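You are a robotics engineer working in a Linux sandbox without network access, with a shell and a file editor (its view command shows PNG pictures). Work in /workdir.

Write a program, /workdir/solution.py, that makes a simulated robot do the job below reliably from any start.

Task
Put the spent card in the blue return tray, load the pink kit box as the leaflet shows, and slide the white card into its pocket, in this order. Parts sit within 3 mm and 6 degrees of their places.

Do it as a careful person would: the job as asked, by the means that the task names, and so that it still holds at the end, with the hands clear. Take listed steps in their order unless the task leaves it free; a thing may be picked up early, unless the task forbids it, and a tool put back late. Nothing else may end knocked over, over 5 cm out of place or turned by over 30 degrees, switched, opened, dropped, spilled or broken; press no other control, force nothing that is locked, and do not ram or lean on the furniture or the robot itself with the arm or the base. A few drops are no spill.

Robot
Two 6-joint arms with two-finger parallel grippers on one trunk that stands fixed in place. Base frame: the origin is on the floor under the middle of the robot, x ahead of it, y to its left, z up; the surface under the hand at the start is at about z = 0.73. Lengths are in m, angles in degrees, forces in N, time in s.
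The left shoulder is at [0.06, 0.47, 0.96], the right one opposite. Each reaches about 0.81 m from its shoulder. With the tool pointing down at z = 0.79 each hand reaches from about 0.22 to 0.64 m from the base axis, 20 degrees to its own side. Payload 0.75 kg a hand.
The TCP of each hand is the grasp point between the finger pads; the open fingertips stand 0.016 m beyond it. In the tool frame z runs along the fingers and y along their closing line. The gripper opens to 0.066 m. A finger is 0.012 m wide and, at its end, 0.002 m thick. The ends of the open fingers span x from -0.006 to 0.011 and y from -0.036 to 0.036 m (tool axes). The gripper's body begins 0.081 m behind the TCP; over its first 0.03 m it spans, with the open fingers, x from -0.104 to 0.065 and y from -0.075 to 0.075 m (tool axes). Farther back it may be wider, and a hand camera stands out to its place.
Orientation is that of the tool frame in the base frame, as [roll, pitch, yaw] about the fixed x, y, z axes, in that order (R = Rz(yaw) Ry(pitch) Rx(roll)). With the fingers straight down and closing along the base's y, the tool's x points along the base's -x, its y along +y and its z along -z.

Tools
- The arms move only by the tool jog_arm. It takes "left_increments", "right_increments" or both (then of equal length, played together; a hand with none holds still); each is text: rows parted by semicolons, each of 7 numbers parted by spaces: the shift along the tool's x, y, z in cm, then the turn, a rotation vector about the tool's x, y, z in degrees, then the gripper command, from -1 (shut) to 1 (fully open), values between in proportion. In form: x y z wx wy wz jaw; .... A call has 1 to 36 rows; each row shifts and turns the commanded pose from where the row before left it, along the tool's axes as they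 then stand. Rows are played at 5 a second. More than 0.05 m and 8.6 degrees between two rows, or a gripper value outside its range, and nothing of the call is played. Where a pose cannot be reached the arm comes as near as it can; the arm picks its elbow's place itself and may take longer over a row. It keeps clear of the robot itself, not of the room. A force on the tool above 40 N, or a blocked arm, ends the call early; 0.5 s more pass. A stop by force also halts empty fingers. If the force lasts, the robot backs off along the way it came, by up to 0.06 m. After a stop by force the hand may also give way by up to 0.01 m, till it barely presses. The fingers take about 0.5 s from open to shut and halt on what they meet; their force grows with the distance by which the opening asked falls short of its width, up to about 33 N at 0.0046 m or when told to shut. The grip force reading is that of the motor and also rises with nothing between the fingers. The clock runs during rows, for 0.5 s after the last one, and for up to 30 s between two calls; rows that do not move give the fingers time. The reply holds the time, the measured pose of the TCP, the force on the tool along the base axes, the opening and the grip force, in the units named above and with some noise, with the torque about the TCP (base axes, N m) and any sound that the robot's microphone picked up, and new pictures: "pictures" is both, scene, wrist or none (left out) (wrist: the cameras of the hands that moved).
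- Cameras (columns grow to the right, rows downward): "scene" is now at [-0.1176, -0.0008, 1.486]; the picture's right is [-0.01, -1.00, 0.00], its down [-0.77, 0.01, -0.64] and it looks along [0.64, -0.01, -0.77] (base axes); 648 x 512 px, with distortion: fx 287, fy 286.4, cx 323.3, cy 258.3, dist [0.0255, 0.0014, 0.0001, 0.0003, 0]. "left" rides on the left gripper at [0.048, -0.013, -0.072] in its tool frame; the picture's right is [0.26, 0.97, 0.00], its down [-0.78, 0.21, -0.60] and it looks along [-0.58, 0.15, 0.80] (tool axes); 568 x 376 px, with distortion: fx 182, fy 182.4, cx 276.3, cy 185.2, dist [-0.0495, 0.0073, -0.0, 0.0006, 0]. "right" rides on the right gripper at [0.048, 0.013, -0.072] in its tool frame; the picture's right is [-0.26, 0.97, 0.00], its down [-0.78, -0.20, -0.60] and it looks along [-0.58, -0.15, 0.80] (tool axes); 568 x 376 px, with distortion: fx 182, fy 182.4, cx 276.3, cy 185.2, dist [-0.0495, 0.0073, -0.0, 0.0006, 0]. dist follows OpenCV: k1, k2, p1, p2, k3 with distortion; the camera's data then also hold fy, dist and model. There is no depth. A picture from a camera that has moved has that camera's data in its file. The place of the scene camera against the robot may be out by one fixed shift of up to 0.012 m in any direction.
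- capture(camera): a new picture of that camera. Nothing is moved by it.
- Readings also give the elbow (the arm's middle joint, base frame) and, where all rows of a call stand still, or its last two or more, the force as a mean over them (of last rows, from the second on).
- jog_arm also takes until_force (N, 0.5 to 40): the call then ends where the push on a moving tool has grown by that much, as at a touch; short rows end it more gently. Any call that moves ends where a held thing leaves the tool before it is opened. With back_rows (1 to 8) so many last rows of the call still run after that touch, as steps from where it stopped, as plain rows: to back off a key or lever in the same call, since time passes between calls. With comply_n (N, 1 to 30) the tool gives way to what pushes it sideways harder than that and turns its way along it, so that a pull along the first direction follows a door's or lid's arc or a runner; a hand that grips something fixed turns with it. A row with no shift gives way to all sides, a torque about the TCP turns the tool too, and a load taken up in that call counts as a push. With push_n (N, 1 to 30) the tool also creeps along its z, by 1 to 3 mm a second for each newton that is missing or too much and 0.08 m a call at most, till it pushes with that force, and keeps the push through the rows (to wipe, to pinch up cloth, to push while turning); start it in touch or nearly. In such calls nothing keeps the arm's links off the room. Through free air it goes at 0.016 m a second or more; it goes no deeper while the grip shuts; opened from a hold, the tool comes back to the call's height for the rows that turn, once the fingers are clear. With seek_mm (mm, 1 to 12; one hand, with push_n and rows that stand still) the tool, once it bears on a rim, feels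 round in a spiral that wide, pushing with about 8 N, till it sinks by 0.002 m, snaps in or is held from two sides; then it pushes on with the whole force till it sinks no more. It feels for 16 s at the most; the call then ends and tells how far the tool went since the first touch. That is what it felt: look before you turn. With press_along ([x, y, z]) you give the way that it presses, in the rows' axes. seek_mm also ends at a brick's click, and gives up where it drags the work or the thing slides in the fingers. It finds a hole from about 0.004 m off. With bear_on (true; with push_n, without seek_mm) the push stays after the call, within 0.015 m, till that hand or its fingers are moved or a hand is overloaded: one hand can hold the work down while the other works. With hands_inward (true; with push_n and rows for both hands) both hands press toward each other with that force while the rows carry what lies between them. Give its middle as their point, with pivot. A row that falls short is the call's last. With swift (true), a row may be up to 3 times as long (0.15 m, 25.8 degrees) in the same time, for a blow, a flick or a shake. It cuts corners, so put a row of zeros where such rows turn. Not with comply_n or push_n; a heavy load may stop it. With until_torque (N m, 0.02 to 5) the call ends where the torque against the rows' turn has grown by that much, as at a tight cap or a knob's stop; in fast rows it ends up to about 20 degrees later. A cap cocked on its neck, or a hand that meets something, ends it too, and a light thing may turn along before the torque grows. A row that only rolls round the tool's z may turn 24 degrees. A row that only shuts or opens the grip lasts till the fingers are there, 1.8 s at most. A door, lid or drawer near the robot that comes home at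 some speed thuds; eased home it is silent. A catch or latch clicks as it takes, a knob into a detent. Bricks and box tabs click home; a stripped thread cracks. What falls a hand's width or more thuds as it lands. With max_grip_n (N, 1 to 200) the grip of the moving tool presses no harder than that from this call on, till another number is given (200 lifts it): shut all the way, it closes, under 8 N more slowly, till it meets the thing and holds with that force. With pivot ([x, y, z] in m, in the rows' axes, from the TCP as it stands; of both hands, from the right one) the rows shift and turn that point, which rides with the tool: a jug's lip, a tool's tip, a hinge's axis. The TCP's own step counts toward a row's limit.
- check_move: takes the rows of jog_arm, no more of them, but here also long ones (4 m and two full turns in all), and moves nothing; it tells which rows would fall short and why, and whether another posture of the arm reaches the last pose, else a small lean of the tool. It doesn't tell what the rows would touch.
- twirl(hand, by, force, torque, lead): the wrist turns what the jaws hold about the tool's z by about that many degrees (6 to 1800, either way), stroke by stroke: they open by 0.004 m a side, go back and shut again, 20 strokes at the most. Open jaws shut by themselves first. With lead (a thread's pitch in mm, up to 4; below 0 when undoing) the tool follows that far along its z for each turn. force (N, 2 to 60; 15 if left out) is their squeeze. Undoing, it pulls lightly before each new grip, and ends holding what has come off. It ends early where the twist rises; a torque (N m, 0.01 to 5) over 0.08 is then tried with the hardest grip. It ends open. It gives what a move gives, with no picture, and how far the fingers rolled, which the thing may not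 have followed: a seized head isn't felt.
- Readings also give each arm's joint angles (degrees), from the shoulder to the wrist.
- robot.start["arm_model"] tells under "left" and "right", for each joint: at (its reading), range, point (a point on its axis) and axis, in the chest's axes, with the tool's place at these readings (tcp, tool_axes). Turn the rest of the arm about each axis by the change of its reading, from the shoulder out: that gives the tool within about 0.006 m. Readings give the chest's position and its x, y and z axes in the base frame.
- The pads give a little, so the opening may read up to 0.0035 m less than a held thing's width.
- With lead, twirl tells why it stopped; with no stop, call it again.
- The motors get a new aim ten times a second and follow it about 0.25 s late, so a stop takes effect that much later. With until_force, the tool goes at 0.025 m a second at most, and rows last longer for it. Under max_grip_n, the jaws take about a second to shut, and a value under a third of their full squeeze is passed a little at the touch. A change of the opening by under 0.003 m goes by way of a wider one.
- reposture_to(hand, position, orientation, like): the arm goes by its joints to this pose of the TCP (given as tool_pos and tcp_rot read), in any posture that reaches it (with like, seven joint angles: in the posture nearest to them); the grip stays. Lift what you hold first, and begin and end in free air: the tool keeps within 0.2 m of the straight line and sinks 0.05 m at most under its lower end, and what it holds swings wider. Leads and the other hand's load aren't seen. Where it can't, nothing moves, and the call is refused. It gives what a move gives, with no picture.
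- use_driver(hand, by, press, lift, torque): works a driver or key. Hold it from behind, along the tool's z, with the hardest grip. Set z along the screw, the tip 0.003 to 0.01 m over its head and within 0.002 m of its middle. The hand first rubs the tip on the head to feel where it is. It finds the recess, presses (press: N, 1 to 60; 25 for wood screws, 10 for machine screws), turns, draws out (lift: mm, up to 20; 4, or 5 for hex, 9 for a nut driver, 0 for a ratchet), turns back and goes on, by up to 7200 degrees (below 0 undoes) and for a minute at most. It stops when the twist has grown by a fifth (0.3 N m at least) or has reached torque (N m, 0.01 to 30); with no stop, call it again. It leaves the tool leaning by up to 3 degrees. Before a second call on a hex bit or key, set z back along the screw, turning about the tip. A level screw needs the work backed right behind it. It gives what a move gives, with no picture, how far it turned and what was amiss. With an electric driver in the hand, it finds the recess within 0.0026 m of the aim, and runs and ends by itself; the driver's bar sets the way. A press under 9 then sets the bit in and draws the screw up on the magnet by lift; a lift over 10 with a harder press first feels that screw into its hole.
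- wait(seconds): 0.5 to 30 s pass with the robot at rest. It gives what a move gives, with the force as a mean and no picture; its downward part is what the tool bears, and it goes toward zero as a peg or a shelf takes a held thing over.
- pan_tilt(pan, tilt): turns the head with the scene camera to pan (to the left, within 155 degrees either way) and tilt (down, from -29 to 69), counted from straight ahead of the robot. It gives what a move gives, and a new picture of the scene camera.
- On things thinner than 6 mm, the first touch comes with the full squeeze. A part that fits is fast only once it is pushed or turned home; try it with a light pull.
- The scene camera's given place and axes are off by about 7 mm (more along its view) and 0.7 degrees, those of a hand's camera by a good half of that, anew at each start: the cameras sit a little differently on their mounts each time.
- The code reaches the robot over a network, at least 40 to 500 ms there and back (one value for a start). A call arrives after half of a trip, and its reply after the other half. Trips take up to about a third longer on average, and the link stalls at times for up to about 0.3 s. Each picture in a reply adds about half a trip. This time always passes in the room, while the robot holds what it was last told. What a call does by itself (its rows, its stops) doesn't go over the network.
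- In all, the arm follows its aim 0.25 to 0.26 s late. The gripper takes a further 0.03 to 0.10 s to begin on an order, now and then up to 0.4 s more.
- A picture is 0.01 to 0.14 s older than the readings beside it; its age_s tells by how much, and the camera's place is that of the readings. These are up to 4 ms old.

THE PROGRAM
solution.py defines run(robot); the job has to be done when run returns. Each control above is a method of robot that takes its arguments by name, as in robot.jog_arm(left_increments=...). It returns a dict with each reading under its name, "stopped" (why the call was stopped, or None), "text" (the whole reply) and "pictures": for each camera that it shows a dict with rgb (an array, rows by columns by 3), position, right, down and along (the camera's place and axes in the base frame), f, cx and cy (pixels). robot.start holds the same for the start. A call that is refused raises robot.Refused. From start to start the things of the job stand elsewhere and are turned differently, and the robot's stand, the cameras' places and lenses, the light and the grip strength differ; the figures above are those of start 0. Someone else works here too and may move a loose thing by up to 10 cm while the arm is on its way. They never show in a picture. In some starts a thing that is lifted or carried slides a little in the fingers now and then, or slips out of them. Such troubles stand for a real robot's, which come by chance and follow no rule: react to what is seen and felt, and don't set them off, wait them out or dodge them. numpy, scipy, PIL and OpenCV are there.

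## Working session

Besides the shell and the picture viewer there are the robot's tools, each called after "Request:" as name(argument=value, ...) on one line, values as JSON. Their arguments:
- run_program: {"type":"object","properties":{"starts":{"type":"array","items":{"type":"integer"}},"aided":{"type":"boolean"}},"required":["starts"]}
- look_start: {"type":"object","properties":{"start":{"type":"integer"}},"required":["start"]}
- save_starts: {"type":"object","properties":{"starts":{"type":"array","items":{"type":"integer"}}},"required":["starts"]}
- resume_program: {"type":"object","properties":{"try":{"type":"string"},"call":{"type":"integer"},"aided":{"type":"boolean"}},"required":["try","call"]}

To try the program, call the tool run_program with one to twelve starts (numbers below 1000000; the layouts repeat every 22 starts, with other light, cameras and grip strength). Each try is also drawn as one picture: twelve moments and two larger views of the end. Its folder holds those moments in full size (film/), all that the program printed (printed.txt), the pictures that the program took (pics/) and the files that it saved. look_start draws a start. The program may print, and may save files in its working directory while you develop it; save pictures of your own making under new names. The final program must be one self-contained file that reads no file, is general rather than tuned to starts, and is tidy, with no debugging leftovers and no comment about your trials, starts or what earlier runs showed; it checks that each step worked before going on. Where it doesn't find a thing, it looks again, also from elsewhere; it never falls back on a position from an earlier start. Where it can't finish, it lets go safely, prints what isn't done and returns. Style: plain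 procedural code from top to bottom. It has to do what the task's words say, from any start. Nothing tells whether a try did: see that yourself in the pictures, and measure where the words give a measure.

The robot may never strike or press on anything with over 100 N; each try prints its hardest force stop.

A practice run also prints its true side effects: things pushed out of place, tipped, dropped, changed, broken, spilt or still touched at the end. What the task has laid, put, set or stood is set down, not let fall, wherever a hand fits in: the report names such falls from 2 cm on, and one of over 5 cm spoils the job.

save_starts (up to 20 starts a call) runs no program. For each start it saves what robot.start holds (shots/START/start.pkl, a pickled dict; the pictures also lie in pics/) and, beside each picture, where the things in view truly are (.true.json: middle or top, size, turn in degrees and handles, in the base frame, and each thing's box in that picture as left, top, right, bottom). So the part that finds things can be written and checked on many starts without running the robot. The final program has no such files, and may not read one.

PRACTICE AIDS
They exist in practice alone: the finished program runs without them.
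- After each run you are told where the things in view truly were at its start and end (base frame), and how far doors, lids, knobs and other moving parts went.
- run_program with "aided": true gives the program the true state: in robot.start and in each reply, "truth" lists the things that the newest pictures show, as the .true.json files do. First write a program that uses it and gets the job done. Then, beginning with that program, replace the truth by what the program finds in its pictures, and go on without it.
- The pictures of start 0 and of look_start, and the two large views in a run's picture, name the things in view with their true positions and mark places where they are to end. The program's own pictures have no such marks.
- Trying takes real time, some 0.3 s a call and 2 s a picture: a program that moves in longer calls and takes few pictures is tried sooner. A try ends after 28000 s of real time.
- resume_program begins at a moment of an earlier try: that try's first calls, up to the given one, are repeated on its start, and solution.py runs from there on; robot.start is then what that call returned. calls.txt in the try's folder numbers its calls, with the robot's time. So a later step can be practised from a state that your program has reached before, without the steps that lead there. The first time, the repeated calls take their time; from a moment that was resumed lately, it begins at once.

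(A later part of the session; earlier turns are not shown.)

View /workdir/tmp/a.png

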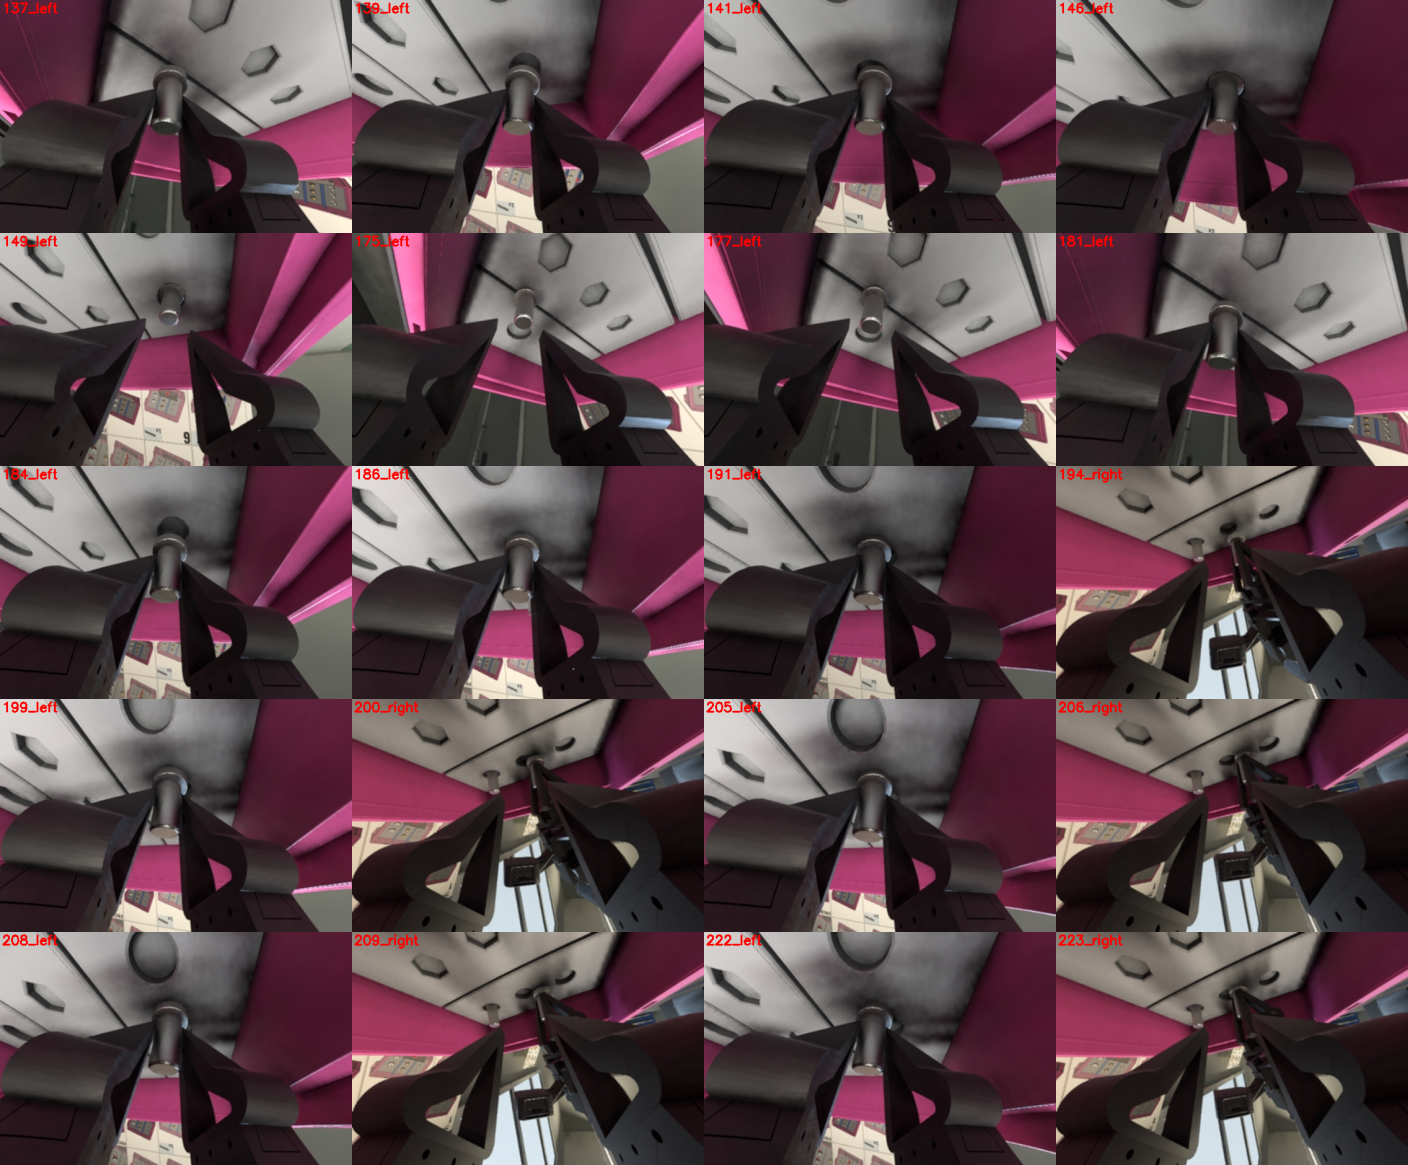

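```bash
cd /workdir; cat src/40_find.py; cat runs/029_start152/pics/199_left.json; cat dev/off.py
```

```text
# ---------------------------------------------------------------- finding things

# The circles that show on each part: radius and height, a little inside the chamfered corners.
CIRCLES = {"pin": [(0.0148, 0.0003), (0.015, 0.0063), (0.0144, 0.007), (0.01, 0.0488), (0.009, 0.05)],
           "stopper": [(0.0135, 0.0002), (0.0135, 0.0118), (0.0112, 0.0335)],
           "bump stop": [(0.0198, 0.0003), (0.0195, 0.0297), (0.0037, 0.0457)]}
FLATS = np.array([(np.cos(a * DEG), np.sin(a * DEG)) for a in (30, 90, 150)])


def within_part(kind, points):
    inside = False
    for k, (radius, low, high) in enumerate(PIECES[kind]):
        flat = points[..., :2]
        out = np.abs(flat @ FLATS.T).max(-1) if (kind, k) == ("stopper", 0) else np.linalg.norm(flat, axis=-1)
        inside = inside | ((out < radius - 0.0005) & (points[..., 2] > low + 0.0005) & (points[..., 2] < high - 0.0005))
    return inside


def part_edges(kind, eye):
    edges = [ring(radius, z, ANY, 12 if radius < 0.005 else 36, kind == "stopper" and z < 0.02) for radius, z in CIRCLES[kind]]
    for k, (radius, low, high) in enumerate(PIECES[kind]):
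        if (kind, k) == ("stopper", 0):
            radius, angles = radius / np.cos(30 * DEG), np.arange(6) * 60 * DEG
        elif np.hypot(eye[0], eye[1]) > 1.5 * radius:
            angles = np.arctan2(eye[1], eye[0]) + np.array([1, -1]) * np.arccos(radius / np.hypot(eye[0], eye[1]))
        else:
            continue
        slant = np.hypot(eye[0], eye[1]) / np.linalg.norm(eye)
        for c, s in zip(np.cos(angles), np.sin(angles)):
            edges.append(segment((radius * c, radius * s, low + 0.001), (radius * c, radius * s, high - 0.001),
                                 (c, s, 0), ANY, int((high - low) * slant / 0.0025) + 1))
    edges = np.vstack(edges)
    rays = edges[:, :3] + np.geomspace(0.0015, 0.045, 12)[:, None, None] * unit(eye - edges[:, :3])
    edges = edges[~within_part(kind, rays).any(0)]
    # Rounded corners make a part look a little smaller than it is.
    edges[:, :3] += 0.015 * ((0, 0, SIZES[kind][2] / 2) - edges[:, :3])
    return edges


def block_edges(size, eye, kind):
    """The outline of a block as seen from a point."""
    half, middle, edges = np.array(size) / 2, np.array([0, 0, size[2] / 2]), []
    for along, first, second in ((0, 1, 2), (1, 2, 0), (2, 0, 1)):
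        for s, t in itertools.product((1, -1), (1, -1)):
            facing = [sign * (eye - middle)[axis] > half[axis] for sign, axis in ((s, first), (t, second))]
            if facing[0] != facing[1] and half[along] > 0.005:
                out = np.eye(3)[first] * s + np.eye(3)[second] * t
                end = np.eye(3)[along] * (half[along] - 0.004)
                edges.append(segment(middle + out * half - end, middle + out * half + end, out, kind, int(18 + 120 * half[along])))
    return np.vstack(edges)


def stand_edges(eye):
    """The outline of the stand's base and of the tops of its two slotted bars."""
    edges, bars = [block_edges((0.17, 0.15, 0.008), eye, ANY)], (0.07, -0.07)
    for x, s in itertools.product(bars, (1, -1)):
        edges += [segment((x + s * 0.01, -0.072, 0.03), (x + s * 0.01, 0.072, 0.03), (s, 0, 1), ANY, 24),
                  segment((x - 0.009, s * 0.0745, 0.03), (x + 0.009, s * 0.0745, 0.03), (0, s, 1), ANY, 6)]
    edges = np.vstack(edges)
    return edges[~hidden(edges[:, :3], eye, stacked([block((x - 0.009, -0.073, 0), (x + 0.009, 0.073, 0.029)) for x in bars]))]


def hidden(points, eye, blocks):
    """Which points lie behind one of the blocks."""
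    frames, halves = blocks
    start = frames[:, :3, :3] @ points.T + frames[:, :3, 3:]
    way = (frames[:, :3, :3] @ eye + frames[:, :3, 3])[:, :, None] - start + 1e-9
    a, b = (-halves[:, :, None] - start) / way, (halves[:, :, None] - start) / way
    return (np.maximum(np.minimum(a, b).max(1), 0) < np.minimum(np.maximum(a, b).min(1), 1)).any(0)


def screens(but=None):
    """The blocks that may hide a thing from a camera."""
    blocks = [block((-0.14, -0.19, 0), (0.14, 0.19, FOAM - 0.002)), block((-0.158, -0.112, 0.137), (-0.155, 0.112, 0.152))]
    blocks += [block((-0.158, y - 0.014, 0.137), (-0.155, y + 0.014, 0.178)) for y in (0.098, -0.098)] + box_walls()
    for thing in things:
        if thing is not but:
            blocks += blocks_of(thing, pose_of(thing))
    return stacked(blocks)


def model_of(kind, pose, blocks=None):
    """The edges of that kind of thing that show from a point, when it is near the pose. The plates count with their stand."""
    def model(eye, reach=None):
        if kind in NESTS:
            edges = part_edges(kind, eye)
        elif kind == "stand":
            edges = stand_edges(eye)
        else:
            edges = block_edges(SIZES[kind], eye, BLUE if kind == "tray" else ANY)
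        if blocks is not None:
            edges = edges[~hidden(apply(pose, edges[:, :3]), apply(pose, eye), blocks)]
        for plate in (thing for thing in things if kind == "stand" and in_stand(thing)):
            slot = apply(inverse(the("stand")["pose"]), plate["pose"][:3, 3])
            outline = model_of(plate["kind"], pose @ shift(*slot), screens(plate))(eye - slot)
            edges = np.vstack([edges, outline + np.r_[slot, np.zeros(7)]])
        return edges
    return model


def edge_field(view, blur):
    """For each pixel, how clear an edge is there and which way it runs, as a vector of twice its angle."""
    if ("field", blur) not in view:
        image = cv2.GaussianBlur(view["image"], (0, 0), 0.7)
        light = cv2.GaussianBlur(image.mean(2), (0, 0), 2)[..., None] + 15
        across, down = (cv2.Sobel(image, -1, dx, 1 - dx, scale=1 / 8) / light for dx in (1, 0))
        xx, yy, xy = (across * across).mean(2), (down * down).mean(2), (across * down).mean(2)
        field = np.dstack([xx - yy, 2 * xy]) * (cv2.erode(view["free"], np.ones((3, 3))) / (xx + yy + 0.022 ** 2))[..., None]
        view["field", blur] = cv2.GaussianBlur(field, (0, 0), blur) if blur else field
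    return view["field", blur]


def agreement(view, pose, model, moves, blur=0):
    """For each small move of the model, the sum of how well its edges lie on the picture's; and their number."""
    edges, _, normal, _ = drawn(view, pose, model(apply(inverse(pose), view["pose"][:3, 3])))
    if not len(edges):
        return np.zeros(len(moves)), 0
    swing = np.cross(moves[:, None, 3:], np.eye(3))
    relative = inverse(view["pose"]) @ pose
    turns = ((np.eye(3) + swing + swing @ swing / 2) @ relative[:3, :3].T).astype(np.float32)
    points = edges[:, :3].astype(np.float32) @ turns + apply(relative, moves[:, None, :3]).astype(np.float32)
    field = look_up(edge_field(view, blur), project(view, points))
    doubled = np.column_stack([normal[:, 0] ** 2 - normal[:, 1] ** 2, 2 * normal[:, 0] * normal[:, 1]])
    return (field * doubled).sum((1, 2)), len(edges)


def match(views, kind, guess, spread, blocks=None, draws=900):
    """Search around the guess for the pose that suits the pictures best, and refine it."""
    model, tries, shape = model_of(kind, guess, blocks), np.zeros((1, spread.shape[1])), (draws, spread.shape[1])
    for width, share, blur in ((0.8, 1, 2.0), (1.5, 0.3, 2.0), (0.3, 0.7, 1.0), (0.1, 1, 0)):
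        steps = np.clip(DICE.standard_t(4, shape), -4, 4) * (DICE.random(shape) < share) * width
        tries = np.vstack([tries, tries[DICE.integers(len(tries), size=draws)] + steps])
        sums = [agreement(view, guess, model, tries @ spread.T, blur) for view in views]
        merit = sum(s for s, _ in sums) / max(sum(n for _, n in sums), 1) - 0.02 * np.log1p(np.square(tries) / 5).sum(1)
        tries = tries[np.argsort(-merit)[:12]]
    found = fit(views, model, guess, spread, (3, 2, 2), guess @ twist(spread @ tries[0]))
    sums = [agreement(view, found["pose"], model_of(kind, found["pose"], blocks), np.zeros((1, 6))) for view in views]
    seen = sum(n for _, n in sums)
    return dict(found, seen=seen, clear=float(sum(s[0] for s, _ in sums)) / max(seen, 25))


def match_any_spin(views, kind, guess, spread, blocks=None, draws=900):
    """The same for a thing that may have spun about its axis, which shows on a stopper alone."""
    if kind != "stopper":
        return match(views, kind, guess, spread, blocks, draws)
    fits = []
    for spin in (0, 20, -20):
        turned = np.kron(np.eye(2), turn("z", -spin)[:3, :3]) @ spread
        found = match(views, kind, guess @ turn("z", spin), np.column_stack([turned, np.eye(6)[5] * 6 * DEG]), blocks, draws)
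        fits.append((found["clear"] + 0.03 * (spin == 0), found))
    return max(fits, key=lambda f: f[0])[1]


{"position": [0.4449, 0.188, 0.9278], "right": [0.3115, 0.9469, -0.0797], "down": [0.6114, -0.1355, 0.7797], "along": [0.7274, -0.2916, -0.6211], "f": 182.0, "cx": 276.3, "cy": 185.2, "fy": 182.4, "dist": [-0.0495, 0.0073, -0.0, 0.0006, 0], "model": "radial", "age_s": 0.038}"""offline helpers: load a run's log into the solution's state"""
import sys,glob,pickle,types,numpy as np,cv2
sys.path.insert(0,'/workdir'); sys.path.insert(0,'/workdir/dev')
from show import load,rdir
from montage import mont
S=types.ModuleType('S')
exec(compile(''.join(open(f).read() for f in sorted(glob.glob('/workdir/src/*.py'))).replace('#DBG ',''),'SRC','exec'),S.__dict__)
S.dbg=print; S.world['res']=(0,0)
S.fmt=lambda P:'(%.1f %.1f %.1f | yaw %.1f lean %.1f)'%(*(P[:3,3]*1e3),S.yaw_of(P),S.lean_of(P))
globals().update({k:v for k,v in S.__dict__.items() if not k.startswith('__')})
np.set_printoptions(suppress=True,linewidth=200,precision=2)
def state(L,i,calfrom=None):
    r=L[i]; c=L[calfrom if calfrom is not None else min(i+1,len(L)-1)]
    S.world.update(base=c["base"],head=c["head"],unseen=0,setbacks=0)
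    for h in HANDS:
        S.arms[h]=dict(shoulder=np.array([0.06,0.47*SIDE[h],0.96]),cal=c['cal'][h][0].copy(),mount=c['cal'][h][1],held=None,sights=[],settled=True,jaw=1.,prior=c["cal"][h][0].copy(),doubt=np.diag((CAL_SPREAD*.1)**2),lag=np.zeros((2,6)))
    for k in range(i+1):
        if 'left_tool_pos' in L[k] or 'right_tool_pos' in L[k]: note(L[k])
    S.things[:]=[dict(t) for t in r.get('things',[])]
    for t in S.things:
        if t['at']=='hand': S.arms[t['hand']]['held']=t
def getview(L,i,cam,calfrom=None):
    state(L,i,calfrom); p=L[i]['pictures'][cam]; p=dict(p,rgb=p['rgb'])
    if cam=='scene': return as_view(p,S.world['head'])
    v=as_view(p,tool_of(cam)@mount_of(cam))
    for s in finger_solids(S.arms[cam]['width']): blank(v,v['free'],apply(inverse(mount_of(cam)),s))
    blank_arm(v,OTHER[cam])
    return dict(v,hand=cam,q=S.arms[cam]['q'])
def rectify(v,origin,ex,ey,xr,yr,ppm=5000,grid=.01,gamma=1):
    xs=np.arange(*xr,1/ppm); ys=np.arange(*yr,1/ppm)[::-1]
    P=np.array(origin)+xs[None,:,None]*np.array(ex)+ys[:,None,None]*np.array(ey)
    uv=pixels(v,P).astype(np.float32)
    im=cv2.remap(v['rgb'],uv[...,0],uv[...,1],cv2.INTER_CUBIC)[:,:,::-1]
    im=(255*(im/255.)**gamma).astype(np.uint8).copy()
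    for x in np.arange(np.ceil(xr[0]/grid)*grid,xr[1],grid):
        u=int((x-xr[0])*ppm); cv2.putText(im,'%d'%round(x*1e3),(u-8,12),0,.4,(0,255,0),1)
        for y in np.arange(np.ceil(yr[0]/grid)*grid,yr[1],grid):
            w=int((yr[1]-y)*ppm); cv2.circle(im,(u,w),1,(0,255,0),-1); cv2.putText(im,'%d'%round(y*1e3),(0,w+4),0,.4,(0,255,0),1)
    return im
def crop(v,centre,half=50,sc=6,pts=(),gamma=1):
    c=np.round(centre).astype(int); M=np.array([[sc,0,-(c[0]-half)*sc],[0,sc,-(c[1]-half)*sc]],float)
    im=cv2.warpAffine(v['rgb'][:,:,::-1],M,(2*half*sc,2*half*sc),flags=cv2.INTER_CUBIC)
    im=(255*(im/255.)**gamma).astype(np.uint8).copy()
    for k,P in enumerate(pts):
        for u in np.array(P).reshape(-1,2): cv2.circle(im,tuple(np.clip(M@[*u,1],-9999,9999).round().astype(int)),1,((0,0,255),(0,255,0),(255,100,0),(0,255,255))[k%4],-1)
    return im
def save(ims,cols,sc=1,name='a'): mont(ims,cols,f'/workdir/tmp/{name}.png',sc)
def truths(L,i=0):
    T0={}
    for t in L[i]['truth']: T0.setdefault(t['name'],[]).append(t)
    return T0
```

```bash
cd /workdir; cat src/20_edges.py
```

```text
# ---------------------------------------------------------------- fitting edge models to pictures

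# An edge sample is a row: point, direction, outward normal, kind.
PINK, SLOT, NEST, DARK, BLUE, YELLOW, ANY = range(7)


def segment(a, b, outward, kind, count=None):
    a, b = np.array(a, float), np.array(b, float)
    count = count or max(2, round(np.linalg.norm(b - a) / 0.005))
    share = (np.arange(count)[:, None] + 0.5) / count
    return np.hstack([a + share * (b - a), np.tile([*unit(b - a), *outward, kind], (count, 1))])


def ring(radius, z, kind, count=28, hexagon=False):
    """A circle, or a hexagon with its corners on the x axis and its flats at that radius."""
    angle = (np.arange(count) + 0.5) * 2 * np.pi / count
    face = (np.floor(angle / (60 * DEG)) + 0.5) * 60 * DEG if hexagon else angle
    reach, zero = radius / np.cos(angle - face), np.zeros(count)
    return np.column_stack([reach * np.cos(angle), reach * np.sin(angle), zero + z, -np.sin(face), np.cos(face),
                            zero, np.cos(face), np.sin(face), zero, zero + kind])


def project(view, points):
    """Pixels of points given in the camera's frame."""
    depth = np.maximum(points[..., 2], 1e-3)
    x, y = points[..., 0] / depth, points[..., 1] / depth
    k1, k2, p1, p2, k3 = view["dist"]
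    r = np.minimum(x * x + y * y, 9)
    s = 1 + r * (k1 + r * (k2 + r * k3))
    return np.stack([view["cx"] + view["f"] * (x * s + 2 * p1 * x * y + p2 * (r + 2 * x * x)),
                     view["cy"] + view["fy"] * (y * s + p1 * (r + 2 * y * y) + 2 * p2 * x * y)], -1)


def pixels(view, points):
    return project(view, apply(inverse(view["pose"]), points))


def on_level(view, uv, z):
    """Where the rays through these pixels meet the level z."""
    matrix = np.array([[view["f"], 0, view["cx"]], [0, view["fy"], view["cy"]], [0, 0, 1]])
    flat = cv2.undistortPoints(np.array(uv, float).reshape(-1, 1, 2), matrix, np.array(view["dist"], float))
    rays = np.column_stack([flat.reshape(-1, 2), np.ones(len(flat))]) @ view["pose"][:3, :3].T
    eye = view["pose"][:3, 3]
    return eye + rays * ((z - eye[2]) / np.minimum(rays[:, 2], -1e-3))[:, None]


def look_up(image, uv):
    uv = uv.astype(np.float32)
    return cv2.remap(image, uv[..., 0], uv[..., 1], cv2.INTER_LINEAR)


def blank(view, mask, points):
    """Blank the outline of a convex solid, given in the camera's frame, in a mask."""
    points = points[points[:, 2] > 0.004]
    if len(points) > 2:
        hull = cv2.convexHull(np.clip(project(view, points), -5000, 5000).round().astype(np.int32))
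        cv2.fillConvexPoly(mask, hull, 0)
        cv2.polylines(mask, [hull], True, 0, 2)


def edge_strength(kind, colours, line_width):
    """How well each place along the search lines looks like an edge of that kind."""
    red, green, blue = colours.transpose(2, 0, 1)
    light = colours.mean(2) + 12
    tint = np.ptp(colours, axis=2) / light

    def inside(a, n=5):
        return np.roll(a, n, 1)

    def outside(a, n=6):
        return np.roll(a, -n, 1)

    def slope(a):
        return gaussian_filter1d(a, 1.6, axis=1, order=1)

    if kind == PINK:
        pink = np.minimum(red - green, 2 * (blue - green) + (red - green) / 4) / light
        plain = (outside(pink) < 0.15) & (outside(tint) < 0.45) & (outside(light) > 37)
        return -slope(red - green) / inside(light) * (inside(pink) > 0.3) * plain / 0.04
    if kind == SLOT:
        half = np.clip(np.round(line_width), 1, 14).astype(int)[:, None]
        at, row, last = np.arange(light.shape[1]), np.arange(len(light))[:, None], light.shape[1] - 1
        total = np.cumsum(light, 1)
        a, b = np.clip(at - half, 1, last), np.clip(at + half, 0, last)
        middle = (total[row, b] - total[row, a - 1]) / (b - a + 1)
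        a, b = np.clip(at - half - 3, 0, last), np.clip(at + half + 3, 0, last)
        banks = (light[row, a] + light[row, b]) / 2
        even = (np.abs(light[row, a] - light[row, b]) < 0.4 * banks) & (tint[row, a] < 0.45) & (tint[row, b] < 0.45)
        return (1 - middle / banks) * even / 0.18
    if kind == NEST:
        return slope(light) / outside(light, 4) * (outside(tint, 4) < 0.45) * (inside(tint, 4) < 0.55) / 0.012
    if kind == DARK:
        return slope(light) / (inside(light) + 8) * (inside(light, 9) < 125) / 0.05
    if kind == BLUE:
        return -slope(blue - red) / inside(light) * (inside(blue - red) > 0.4 * inside(light)) / 0.04
    if kind == YELLOW:
        return -slope(green - blue) / inside(light) * (inside(green - blue) > 0.25 * inside(light)) / 0.025
    return np.sqrt((slope(colours) ** 2).mean(2)) / (inside(light, 3) + outside(light, 3)) * 2 / 0.015


def drawn(view, pose, edges):
    """The edge samples that fall in the picture, with their pixels, outward normals and pixels per metre across."""
    relative = inverse(view["pose"]) @ pose
    points = apply(relative, edges[:, :3])
    uv = project(view, points)
    along = project(view, apply(relative, edges[:, :3] + 1e-4 * edges[:, 3:6])) - uv
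    out = project(view, apply(relative, edges[:, :3] + 1e-4 * edges[:, 6:9])) - uv
    normal = unit(along[:, ::-1] * [1, -1])
    scale = (normal * out).sum(1) * 1e4
    normal *= np.sign(scale)[:, None]
    seen = (points[:, 2] > 0.02) & (np.hypot(points[:, 0], points[:, 1]) < 2.3 * points[:, 2])
    if seen.any():
        seen &= look_up(view["free"], np.stack([uv - 2 * normal, uv + 2 * normal], 1)).min(1) > 0.99
    return edges[seen], uv[seen], normal[seen], np.abs(scale[seen])


def find_edges(view, pose, edges, reach):
    """Search across each visible edge sample. Gives those found, where, their normals, and how many were visible."""
    edges, uv, normal, scale = drawn(view, pose, edges)
    if not len(edges):
        return edges, uv, normal, 0
    steps = np.arange(-np.ceil(reach) - 8, np.ceil(reach) + 8.1, 0.5)
    lines = uv[:, None] + steps[:, None] * normal[:, None]
    colours = sum(look_up(view["image"], lines + k * normal[:, None, ::-1] * [1, -1]) for k in (-1, 0, 1)) / 3
    free = look_up(view["free"], lines) > 0.99
    strength = np.zeros(free.shape)
    for kind in np.unique(edges[:, 9]):
        rows = edges[:, 9] == kind
        strength[rows] = edge_strength(kind, colours[rows], scale[rows] * 0.005)
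    strength = np.maximum(strength, 0) * (free & np.roll(free, 3, 1) & np.roll(free, -3, 1))
    before, after = np.roll(strength, 1, 1), np.roll(strength, -1, 1)
    peaks = (strength > 1) & (strength >= before) & (strength >= after) & (np.abs(steps) <= reach)
    merit = peaks * np.sqrt(strength) * (1 - 0.5 * (steps / reach) ** 2)
    best, row = merit.argmax(1), np.arange(len(edges))
    a, b, c = before[row, best], strength[row, best], after[row, best]
    offset = steps[best] + 0.25 * (a - c) / np.minimum(a - 2 * b + c, -1e-6)
    found = merit[row, best] > 0
    return edges[found], (uv + offset[:, None] * normal)[found], normal[found], len(edges)


def fit(views, model, guess, spread, reaches, start=None):
    """Fit a model's edges to pictures, from a guess with this spread (columns of shifts and turns in its own axes).

    model(eye, reach) gives the edges seen from a point of its own frame.
    Gives the pose, what the pictures tell of it (an information matrix), and the number and share of edges that fit.
    """
    pose, prior = guess if start is None else start, np.linalg.inv(spread @ spread.T)
    for reach in reaches:
        matches = [find_edges(v, pose, model(apply(inverse(pose), v["pose"][:3, 3]), reach), reach) for v in views]
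        width = max(reach * 0.45, 1.0)
        for _ in range(3):
            misses, slopes = [], []
            for view, (edges, uv, normal, _) in zip(views, matches):
                relative = inverse(view["pose"]) @ pose
                points = apply(relative, edges[:, :3])
                nudged = project(view, points + 1e-5 * np.vstack([np.zeros(3), relative[:3, :3].T])[:, None])
                across = ((nudged - uv) * normal).sum(2)
                slope = (across[1:] - across[0]).T * 1e5
                misses.append(across[0])
                slopes.append(np.hstack([slope, np.cross(edges[:, :3], slope)]))
            miss, slope = np.concatenate(misses), np.vstack(slopes)
            weight = 1 / (1 + (miss / width) ** 2) ** 2 / width ** 2
            info = slope.T @ (slope * weight[:, None])
            pull = slope.T @ (weight * miss) + prior @ untwist(inverse(guess) @ pose)
            pose = pose @ twist(-np.linalg.solve(info + prior, pull))
    good = int((np.abs(miss) < 0.9).sum())
    return dict(pose=pose, info=info, good=good, share=good / max(sum(m[3] for m in matches), 1))


def spread_of(mm, degrees, frame=np.eye(4)):
    """A spread along and about the axes of a frame, which is given in the model's own frame."""
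    axes = frame[:3, :3]
    carried = np.block([[axes, np.cross(frame[:3, 3], axes.T).T], [np.zeros((3, 3)), axes]])
    return carried * np.r_[np.broadcast_to(mm, 3) * 1e-3, np.broadcast_to(degrees, 3) * DEG]


def box_edges(eye, reach):
    """The edges of the rim and the insert that show from this point."""
    edges = []
    for s in (1, -1):
        if s * eye[0] < OUTER[0] - 0.005 and eye[2] > RIM:
            edges.append(segment((s * OUTER[0], -0.18, RIM), (s * OUTER[0], 0.18, RIM), (s, 0, 1), PINK))
        if s * eye[1] < OUTER[1] - 0.005 and eye[2] > RIM:
            edges.append(segment((-0.13, s * OUTER[1], RIM), (0.13, s * OUTER[1], RIM), (0, s, 1), PINK))
        if (s * eye[0] - RIM_INNER[0]) * np.sign(eye[2] - RIM) > 0.005:
            edges.append(segment((s * RIM_INNER[0], -0.17, RIM), (s * RIM_INNER[0], 0.17, RIM), (-s, 0, 1), PINK))
        if s * eye[0] < INNER[0] - 0.02:
            edges.append(segment((s * INNER[0], -0.165, FOAM), (s * INNER[0], 0.165, FOAM), (-s, 0, 0), PINK))
        if s * eye[1] < INNER[1] - 0.005:
            edges.append(segment((-0.125, s * INNER[1], FOAM), (0.125, s * INNER[1], FOAM), (0, -s, 0), PINK))
    edges += [segment((-0.125, y, FOAM), (0.125, y, FOAM), (0, 1, 0), SLOT) for y in SLOTS]
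    if reach < 5:
        for kind, places in NESTS.items():
            rim = ring(NEST_RADIUS[kind], FOAM, NEST, 24, kind == "stopper")
            edges += [rim + np.r_[place, np.zeros(8)] for place in places]
    edges = np.vstack(edges)
    rays = eye - edges[:, :3]
    at_rim = edges[:, :3] + rays * np.clip((RIM - edges[:, 2]) / np.maximum(rays[:, 2], 1e-6), 0, 1)[:, None]
    return edges[(edges[:, 2] > FOAM + 0.01) | (np.abs(at_rim[:, :2]) < np.array(RIM_INNER) - 0.003).all(1)]


def finger_solids(width):
    """Both fingers as convex solids in the tool's frame."""
    blade = [(8, 0, 15), (-1.5, 0, 15), (8, 2.2, 15), (-1.5, 2.2, 15), (18.2, 4, -35), (18.2, 23.2, -35),
             (-22.7, 5.3, -45), (-22.7, 23.2, -45)]
    heel = [(x, y, z) for y in (5, 23.5) for x, z in ((18.2, -35), (26, -43), (29, -50), (28, -56), (22, -62),
                                                     (20, -75), (-20, -75), (-27, -57), (-22.7, -45))]
    return [(np.array(solid) * 1e-3 + [0, width / 2, 0]) * [1, s, 1] for s in (1, -1) for solid in (blade, heel)]


def finger_edges(eye, reach):
    """The outline of the open fingers, in the tool's frame."""
    edges = []
    for s in (1, -1):
        a, b, c, o, p = (np.array([(8, -0.2, 15.1), (-1.4, -0.4, 15.3), (-22.7, 5.3, -45), (8, 2.2, 15),
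                                   (18.2, 23.2, -35)]) * 1e-3 + [0, OPEN / 2, 0]) * [1, s, 1]
        edges += [segment(b, c, (-1, -s, 0), DARK, 30)[2:], segment(a, b, (0, -s, 1), DARK, 8)[1:-1],
                  segment(o, p, (1, s, 0), DARK, 30)[1:27 if s * eye[1] < 0 else 18]]
    return np.vstack(edges)


# ---------------------------------------------------------------- looking and calibrating

CAL_SPREAD = np.r_[0.015, 0.015, 0.004, np.array([2, 1, 1, 3, 3, 4] + [0.5] * 12) * DEG, [0.004] * 3, [0.35 * DEG] * 3]


def as_view(picture, pose):
    image = picture["rgb"].astype(np.float32)
    free = np.zeros(image.shape[:2], np.float32)
    free[2:-2, 2:-2] = 1
    return dict(picture, image=image, free=free, pose=pose)


def calibrate(hand, play=0.07):
    """Find the arm's joint errors, its place and its camera's mount from its sights of box and fingers.

    play is how many degrees a joint may be off in any one sight. Gives the covariance of the result.
    """
    arm = arms[hand]
    for _ in range(4):
        normal = np.linalg.inv(arm["doubt"])
        pull = normal @ (arm["prior"] - arm["cal"])
        for sight in arm["sights"]:
            slope, info = np.zeros((6, 27)), sight["info"]
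            if sight["q"] is None:
                camera = mount_of(hand)
                slope[:, 21:] = np.eye(6)
            else:
                tool, frames = true_chain(hand, sight["q"])
                camera, joints = tool @ mount_of(hand), joint_twists(frames, np.zeros(3))
                slope[:3, :3] = np.eye(3)
                slope[:, 3:21] = np.hstack([joints, joints * np.sin(sight["q"]), joints * np.cos(sight["q"])])
                slope[:3, 21:24] = slope[3:, 24:] = tool[:3, :3]
                slope[:3, 24:] = np.cross(tool[:3, 3], tool[:3, :3].T).T
                info = info @ np.linalg.inv(np.eye(6) + joints @ joints.T * (play * DEG) ** 2 @ info)
            miss = untwist(sight["camera"] @ inverse(camera))
            if arm["settled"]:
                info = info / (1 + miss @ info @ miss / 60)
            normal += slope.T @ info @ slope
            pull += slope.T @ info @ miss
        arm["cal"] = arm["cal"] + np.linalg.solve(normal, pull)
    return np.linalg.inv(normal)


def carry_over(hand):
    """Sum up the sights so far. The box stands loose, so it may be nudged before the next one."""
    arm, nudge = arms[hand], np.zeros((27, 3))
    x, y, _ = apply(root_of(hand), arm["shoulder"])
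    nudge[:4] = np.array([[1, 0, -y], [0, 1, x], [0, 0, 0], [0, 0, 1]]) * (0.001, 0.001, 0.15 * DEG)
    doubt = calibrate(hand) + nudge @ nudge.T
    arm.update(prior=arm["cal"], doubt=doubt, sights=[])


def blank_arm(view, hand):
    tool, frames = true_chain(hand, arms[hand]["q"])
    solids = [(tool, solid) for solid in finger_solids(arms[hand]["width"]) + [skin(*b, 1) for b in BODY_BLOCKS]]
    for frame, solid in solids + [(tool @ mount_of(hand), LENS), (frames[4], WRIST), (frames[3], FORE), (frames[1], UPPER)]:
        blank(view, view["free"], apply(inverse(view["pose"]) @ frame, solid))


def hand_view(hand):
    """A picture from a hand's camera, with its fingers and the other arm blanked."""
    picture = note(world["robot"].capture(camera=hand))["pictures"][hand]
    view = as_view(picture, tool_of(hand) @ mount_of(hand))
    for solid in finger_solids(arms[hand]["width"]):
        blank(view, view["free"], apply(inverse(mount_of(hand)), solid))
    blank_arm(view, OTHER[hand])
    return dict(view, hand=hand, q=arms[hand]["q"])


def sight_fingers(hand, view):
    """Find where the camera sits on the hand from the outline of the open fingers."""
    own = as_view(view, mount_of(hand))
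    starts = [np.zeros(3)] + [0.006 * s * axis for s in (1, -1) for axis in np.eye(3)]
    fits = [fit([own], finger_edges, shift(*s), spread_of(6, 0.3), (16, 11, 7, 4, 2.5, 2)) for s in starts]
    best = max(fits, key=lambda f: f["good"])
    if best["share"] > 0.6:
        arms[hand]["sights"].append(dict(q=None, camera=inverse(best["pose"]) @ own["pose"], info=best["info"]))
        calibrate(hand)
    return best["share"] > 0.6


def uncovered(view):
    """The view with the things blanked that may cover a part of the box."""
    free = view["free"].copy()
    for thing in things:
        if thing["at"] == "hand" or at_box(thing):
            blank(view, free, apply(inverse(view["pose"]) @ pose_of(thing), corners(size_of(thing)) * 1.1))
    return dict(view, free=free)


def fit_box(view, rough):
    """Fit the box to a hand's picture; from several guesses if its place there is only roughly known."""
    view = uncovered(view)
    if not rough:
        return fit([view], box_edges, SAME, spread_of(20, 4), (8, 4, 2.5, 2))
    fits = []
    for x, y in ((0, 0), (0.03, 0), (-0.03, 0), (0, 0.03), (0, -0.03)):
        fits.append(fit([view], box_edges, shift(x, y, 0), spread_of(25, 3), (34, 26, 18, 11, 7, 4, 2.5, 2)))
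        if fits[-1]["share"] > 0.72:
            break
    return max(fits, key=lambda f: f["good"])


def sight_box(hand, view, rough=False):
    """Refine the arm's calibration, and the view's pose, if the box shows in the view."""
    found = fit_box(view, rough)
    usable = found["share"] > 0.5 and found["good"] > (150 if rough else 60)
    if usable:
        if arms[hand]["settled"]:
            carry_over(hand)
        arms[hand]["sights"].append(dict(q=view["q"], camera=inverse(found["pose"]) @ view["pose"], info=found["info"]))
        calibrate(hand, 0.02 if arms[hand]["settled"] else 0.07)
        #DBG before = view["pose"]
        view["pose"] = true_chain(hand, view["q"])[0] @ mount_of(hand)
        #DBG tip = apply(inverse(mount_of(hand)), PAD); seen = apply(arms[hand]["sights"][-1]["camera"], tip); world['res'] = (found["good"], round(found["share"], 2), (apply(before, tip) - seen) * 1e3, (apply(view["pose"], tip) - seen) * 1e3)
    #DBG else: world['res'] = ('nobox', found["good"], round(found["share"], 2))
    return usable


def look(camera):
    if camera == "scene":
        return head_view()
    view = hand_view(camera)
    sight_box(camera, view)
    return view


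def find_box():
    """Find the box with the head's camera, which fixes the frame that all else is given in."""
    for pan, tilt in ((0, 50), (15, 45), (-15, 55)):
        picture = note(world["robot"].pan_tilt(pan=pan, tilt=tilt))["pictures"]["scene"]
        view = as_view(picture, camera_pose(picture))
        red, green, blue = view["image"].transpose(2, 0, 1)
        pink = np.minimum(red - green, 2 * (blue - green) + (red - green) / 4) > 0.3 * (view["image"].mean(2) + 12)
        count, labels, stats, _ = cv2.connectedComponentsWithStats(cv2.erode(pink.astype(np.uint8), np.ones((2, 2))))
        if count < 2:
            continue
        rows, columns = np.nonzero(labels == 1 + stats[1:, cv2.CC_STAT_AREA].argmax())
        table = 0.73
        outline = on_level(view, np.column_stack([columns, rows]), table + RIM)
        guess = shift(np.percentile(outline[:, 0], 99.5) - OUTER[0], np.percentile(outline[:, 1], [0.5, 99.5]).mean(), table)
        fits = [fit([view], box_edges, guess @ shift(x, 0, 0) @ turn("z", yaw), spread_of(20, (1, 1, 6)), (9, 6, 4, 2.5, 2))
                for x in (0, -0.02) for yaw in (0, 8, -8)]
        found = max(fits, key=lambda f: f["good"])
        if found["share"] > 0.5:
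            world["base"] = inverse(shift(*found["pose"][:2, 3], table) @ turn("z", yaw_of(found["pose"])))
            world["head"] = inverse(found["pose"]) @ view["pose"]
            return dict(view, pose=world["head"])
    raise Trouble("the kit box is not in sight")


def head_view():
    """A picture from the head with the arms blanked. It shows if the box has been nudged."""
    view = as_view(note(world["robot"].capture(camera="scene"))["pictures"]["scene"], world["head"])
    for hand in HANDS:
        blank_arm(view, hand)
    found = fit([uncovered(view)], box_edges, SAME, spread_of((1, 1, 0.01), (0.01, 0.01, 0.15)), (3, 2))
    if found["share"] > 0.5:
        world["head"] = view["pose"] = inverse(found["pose"]) @ view["pose"]
    return view
```

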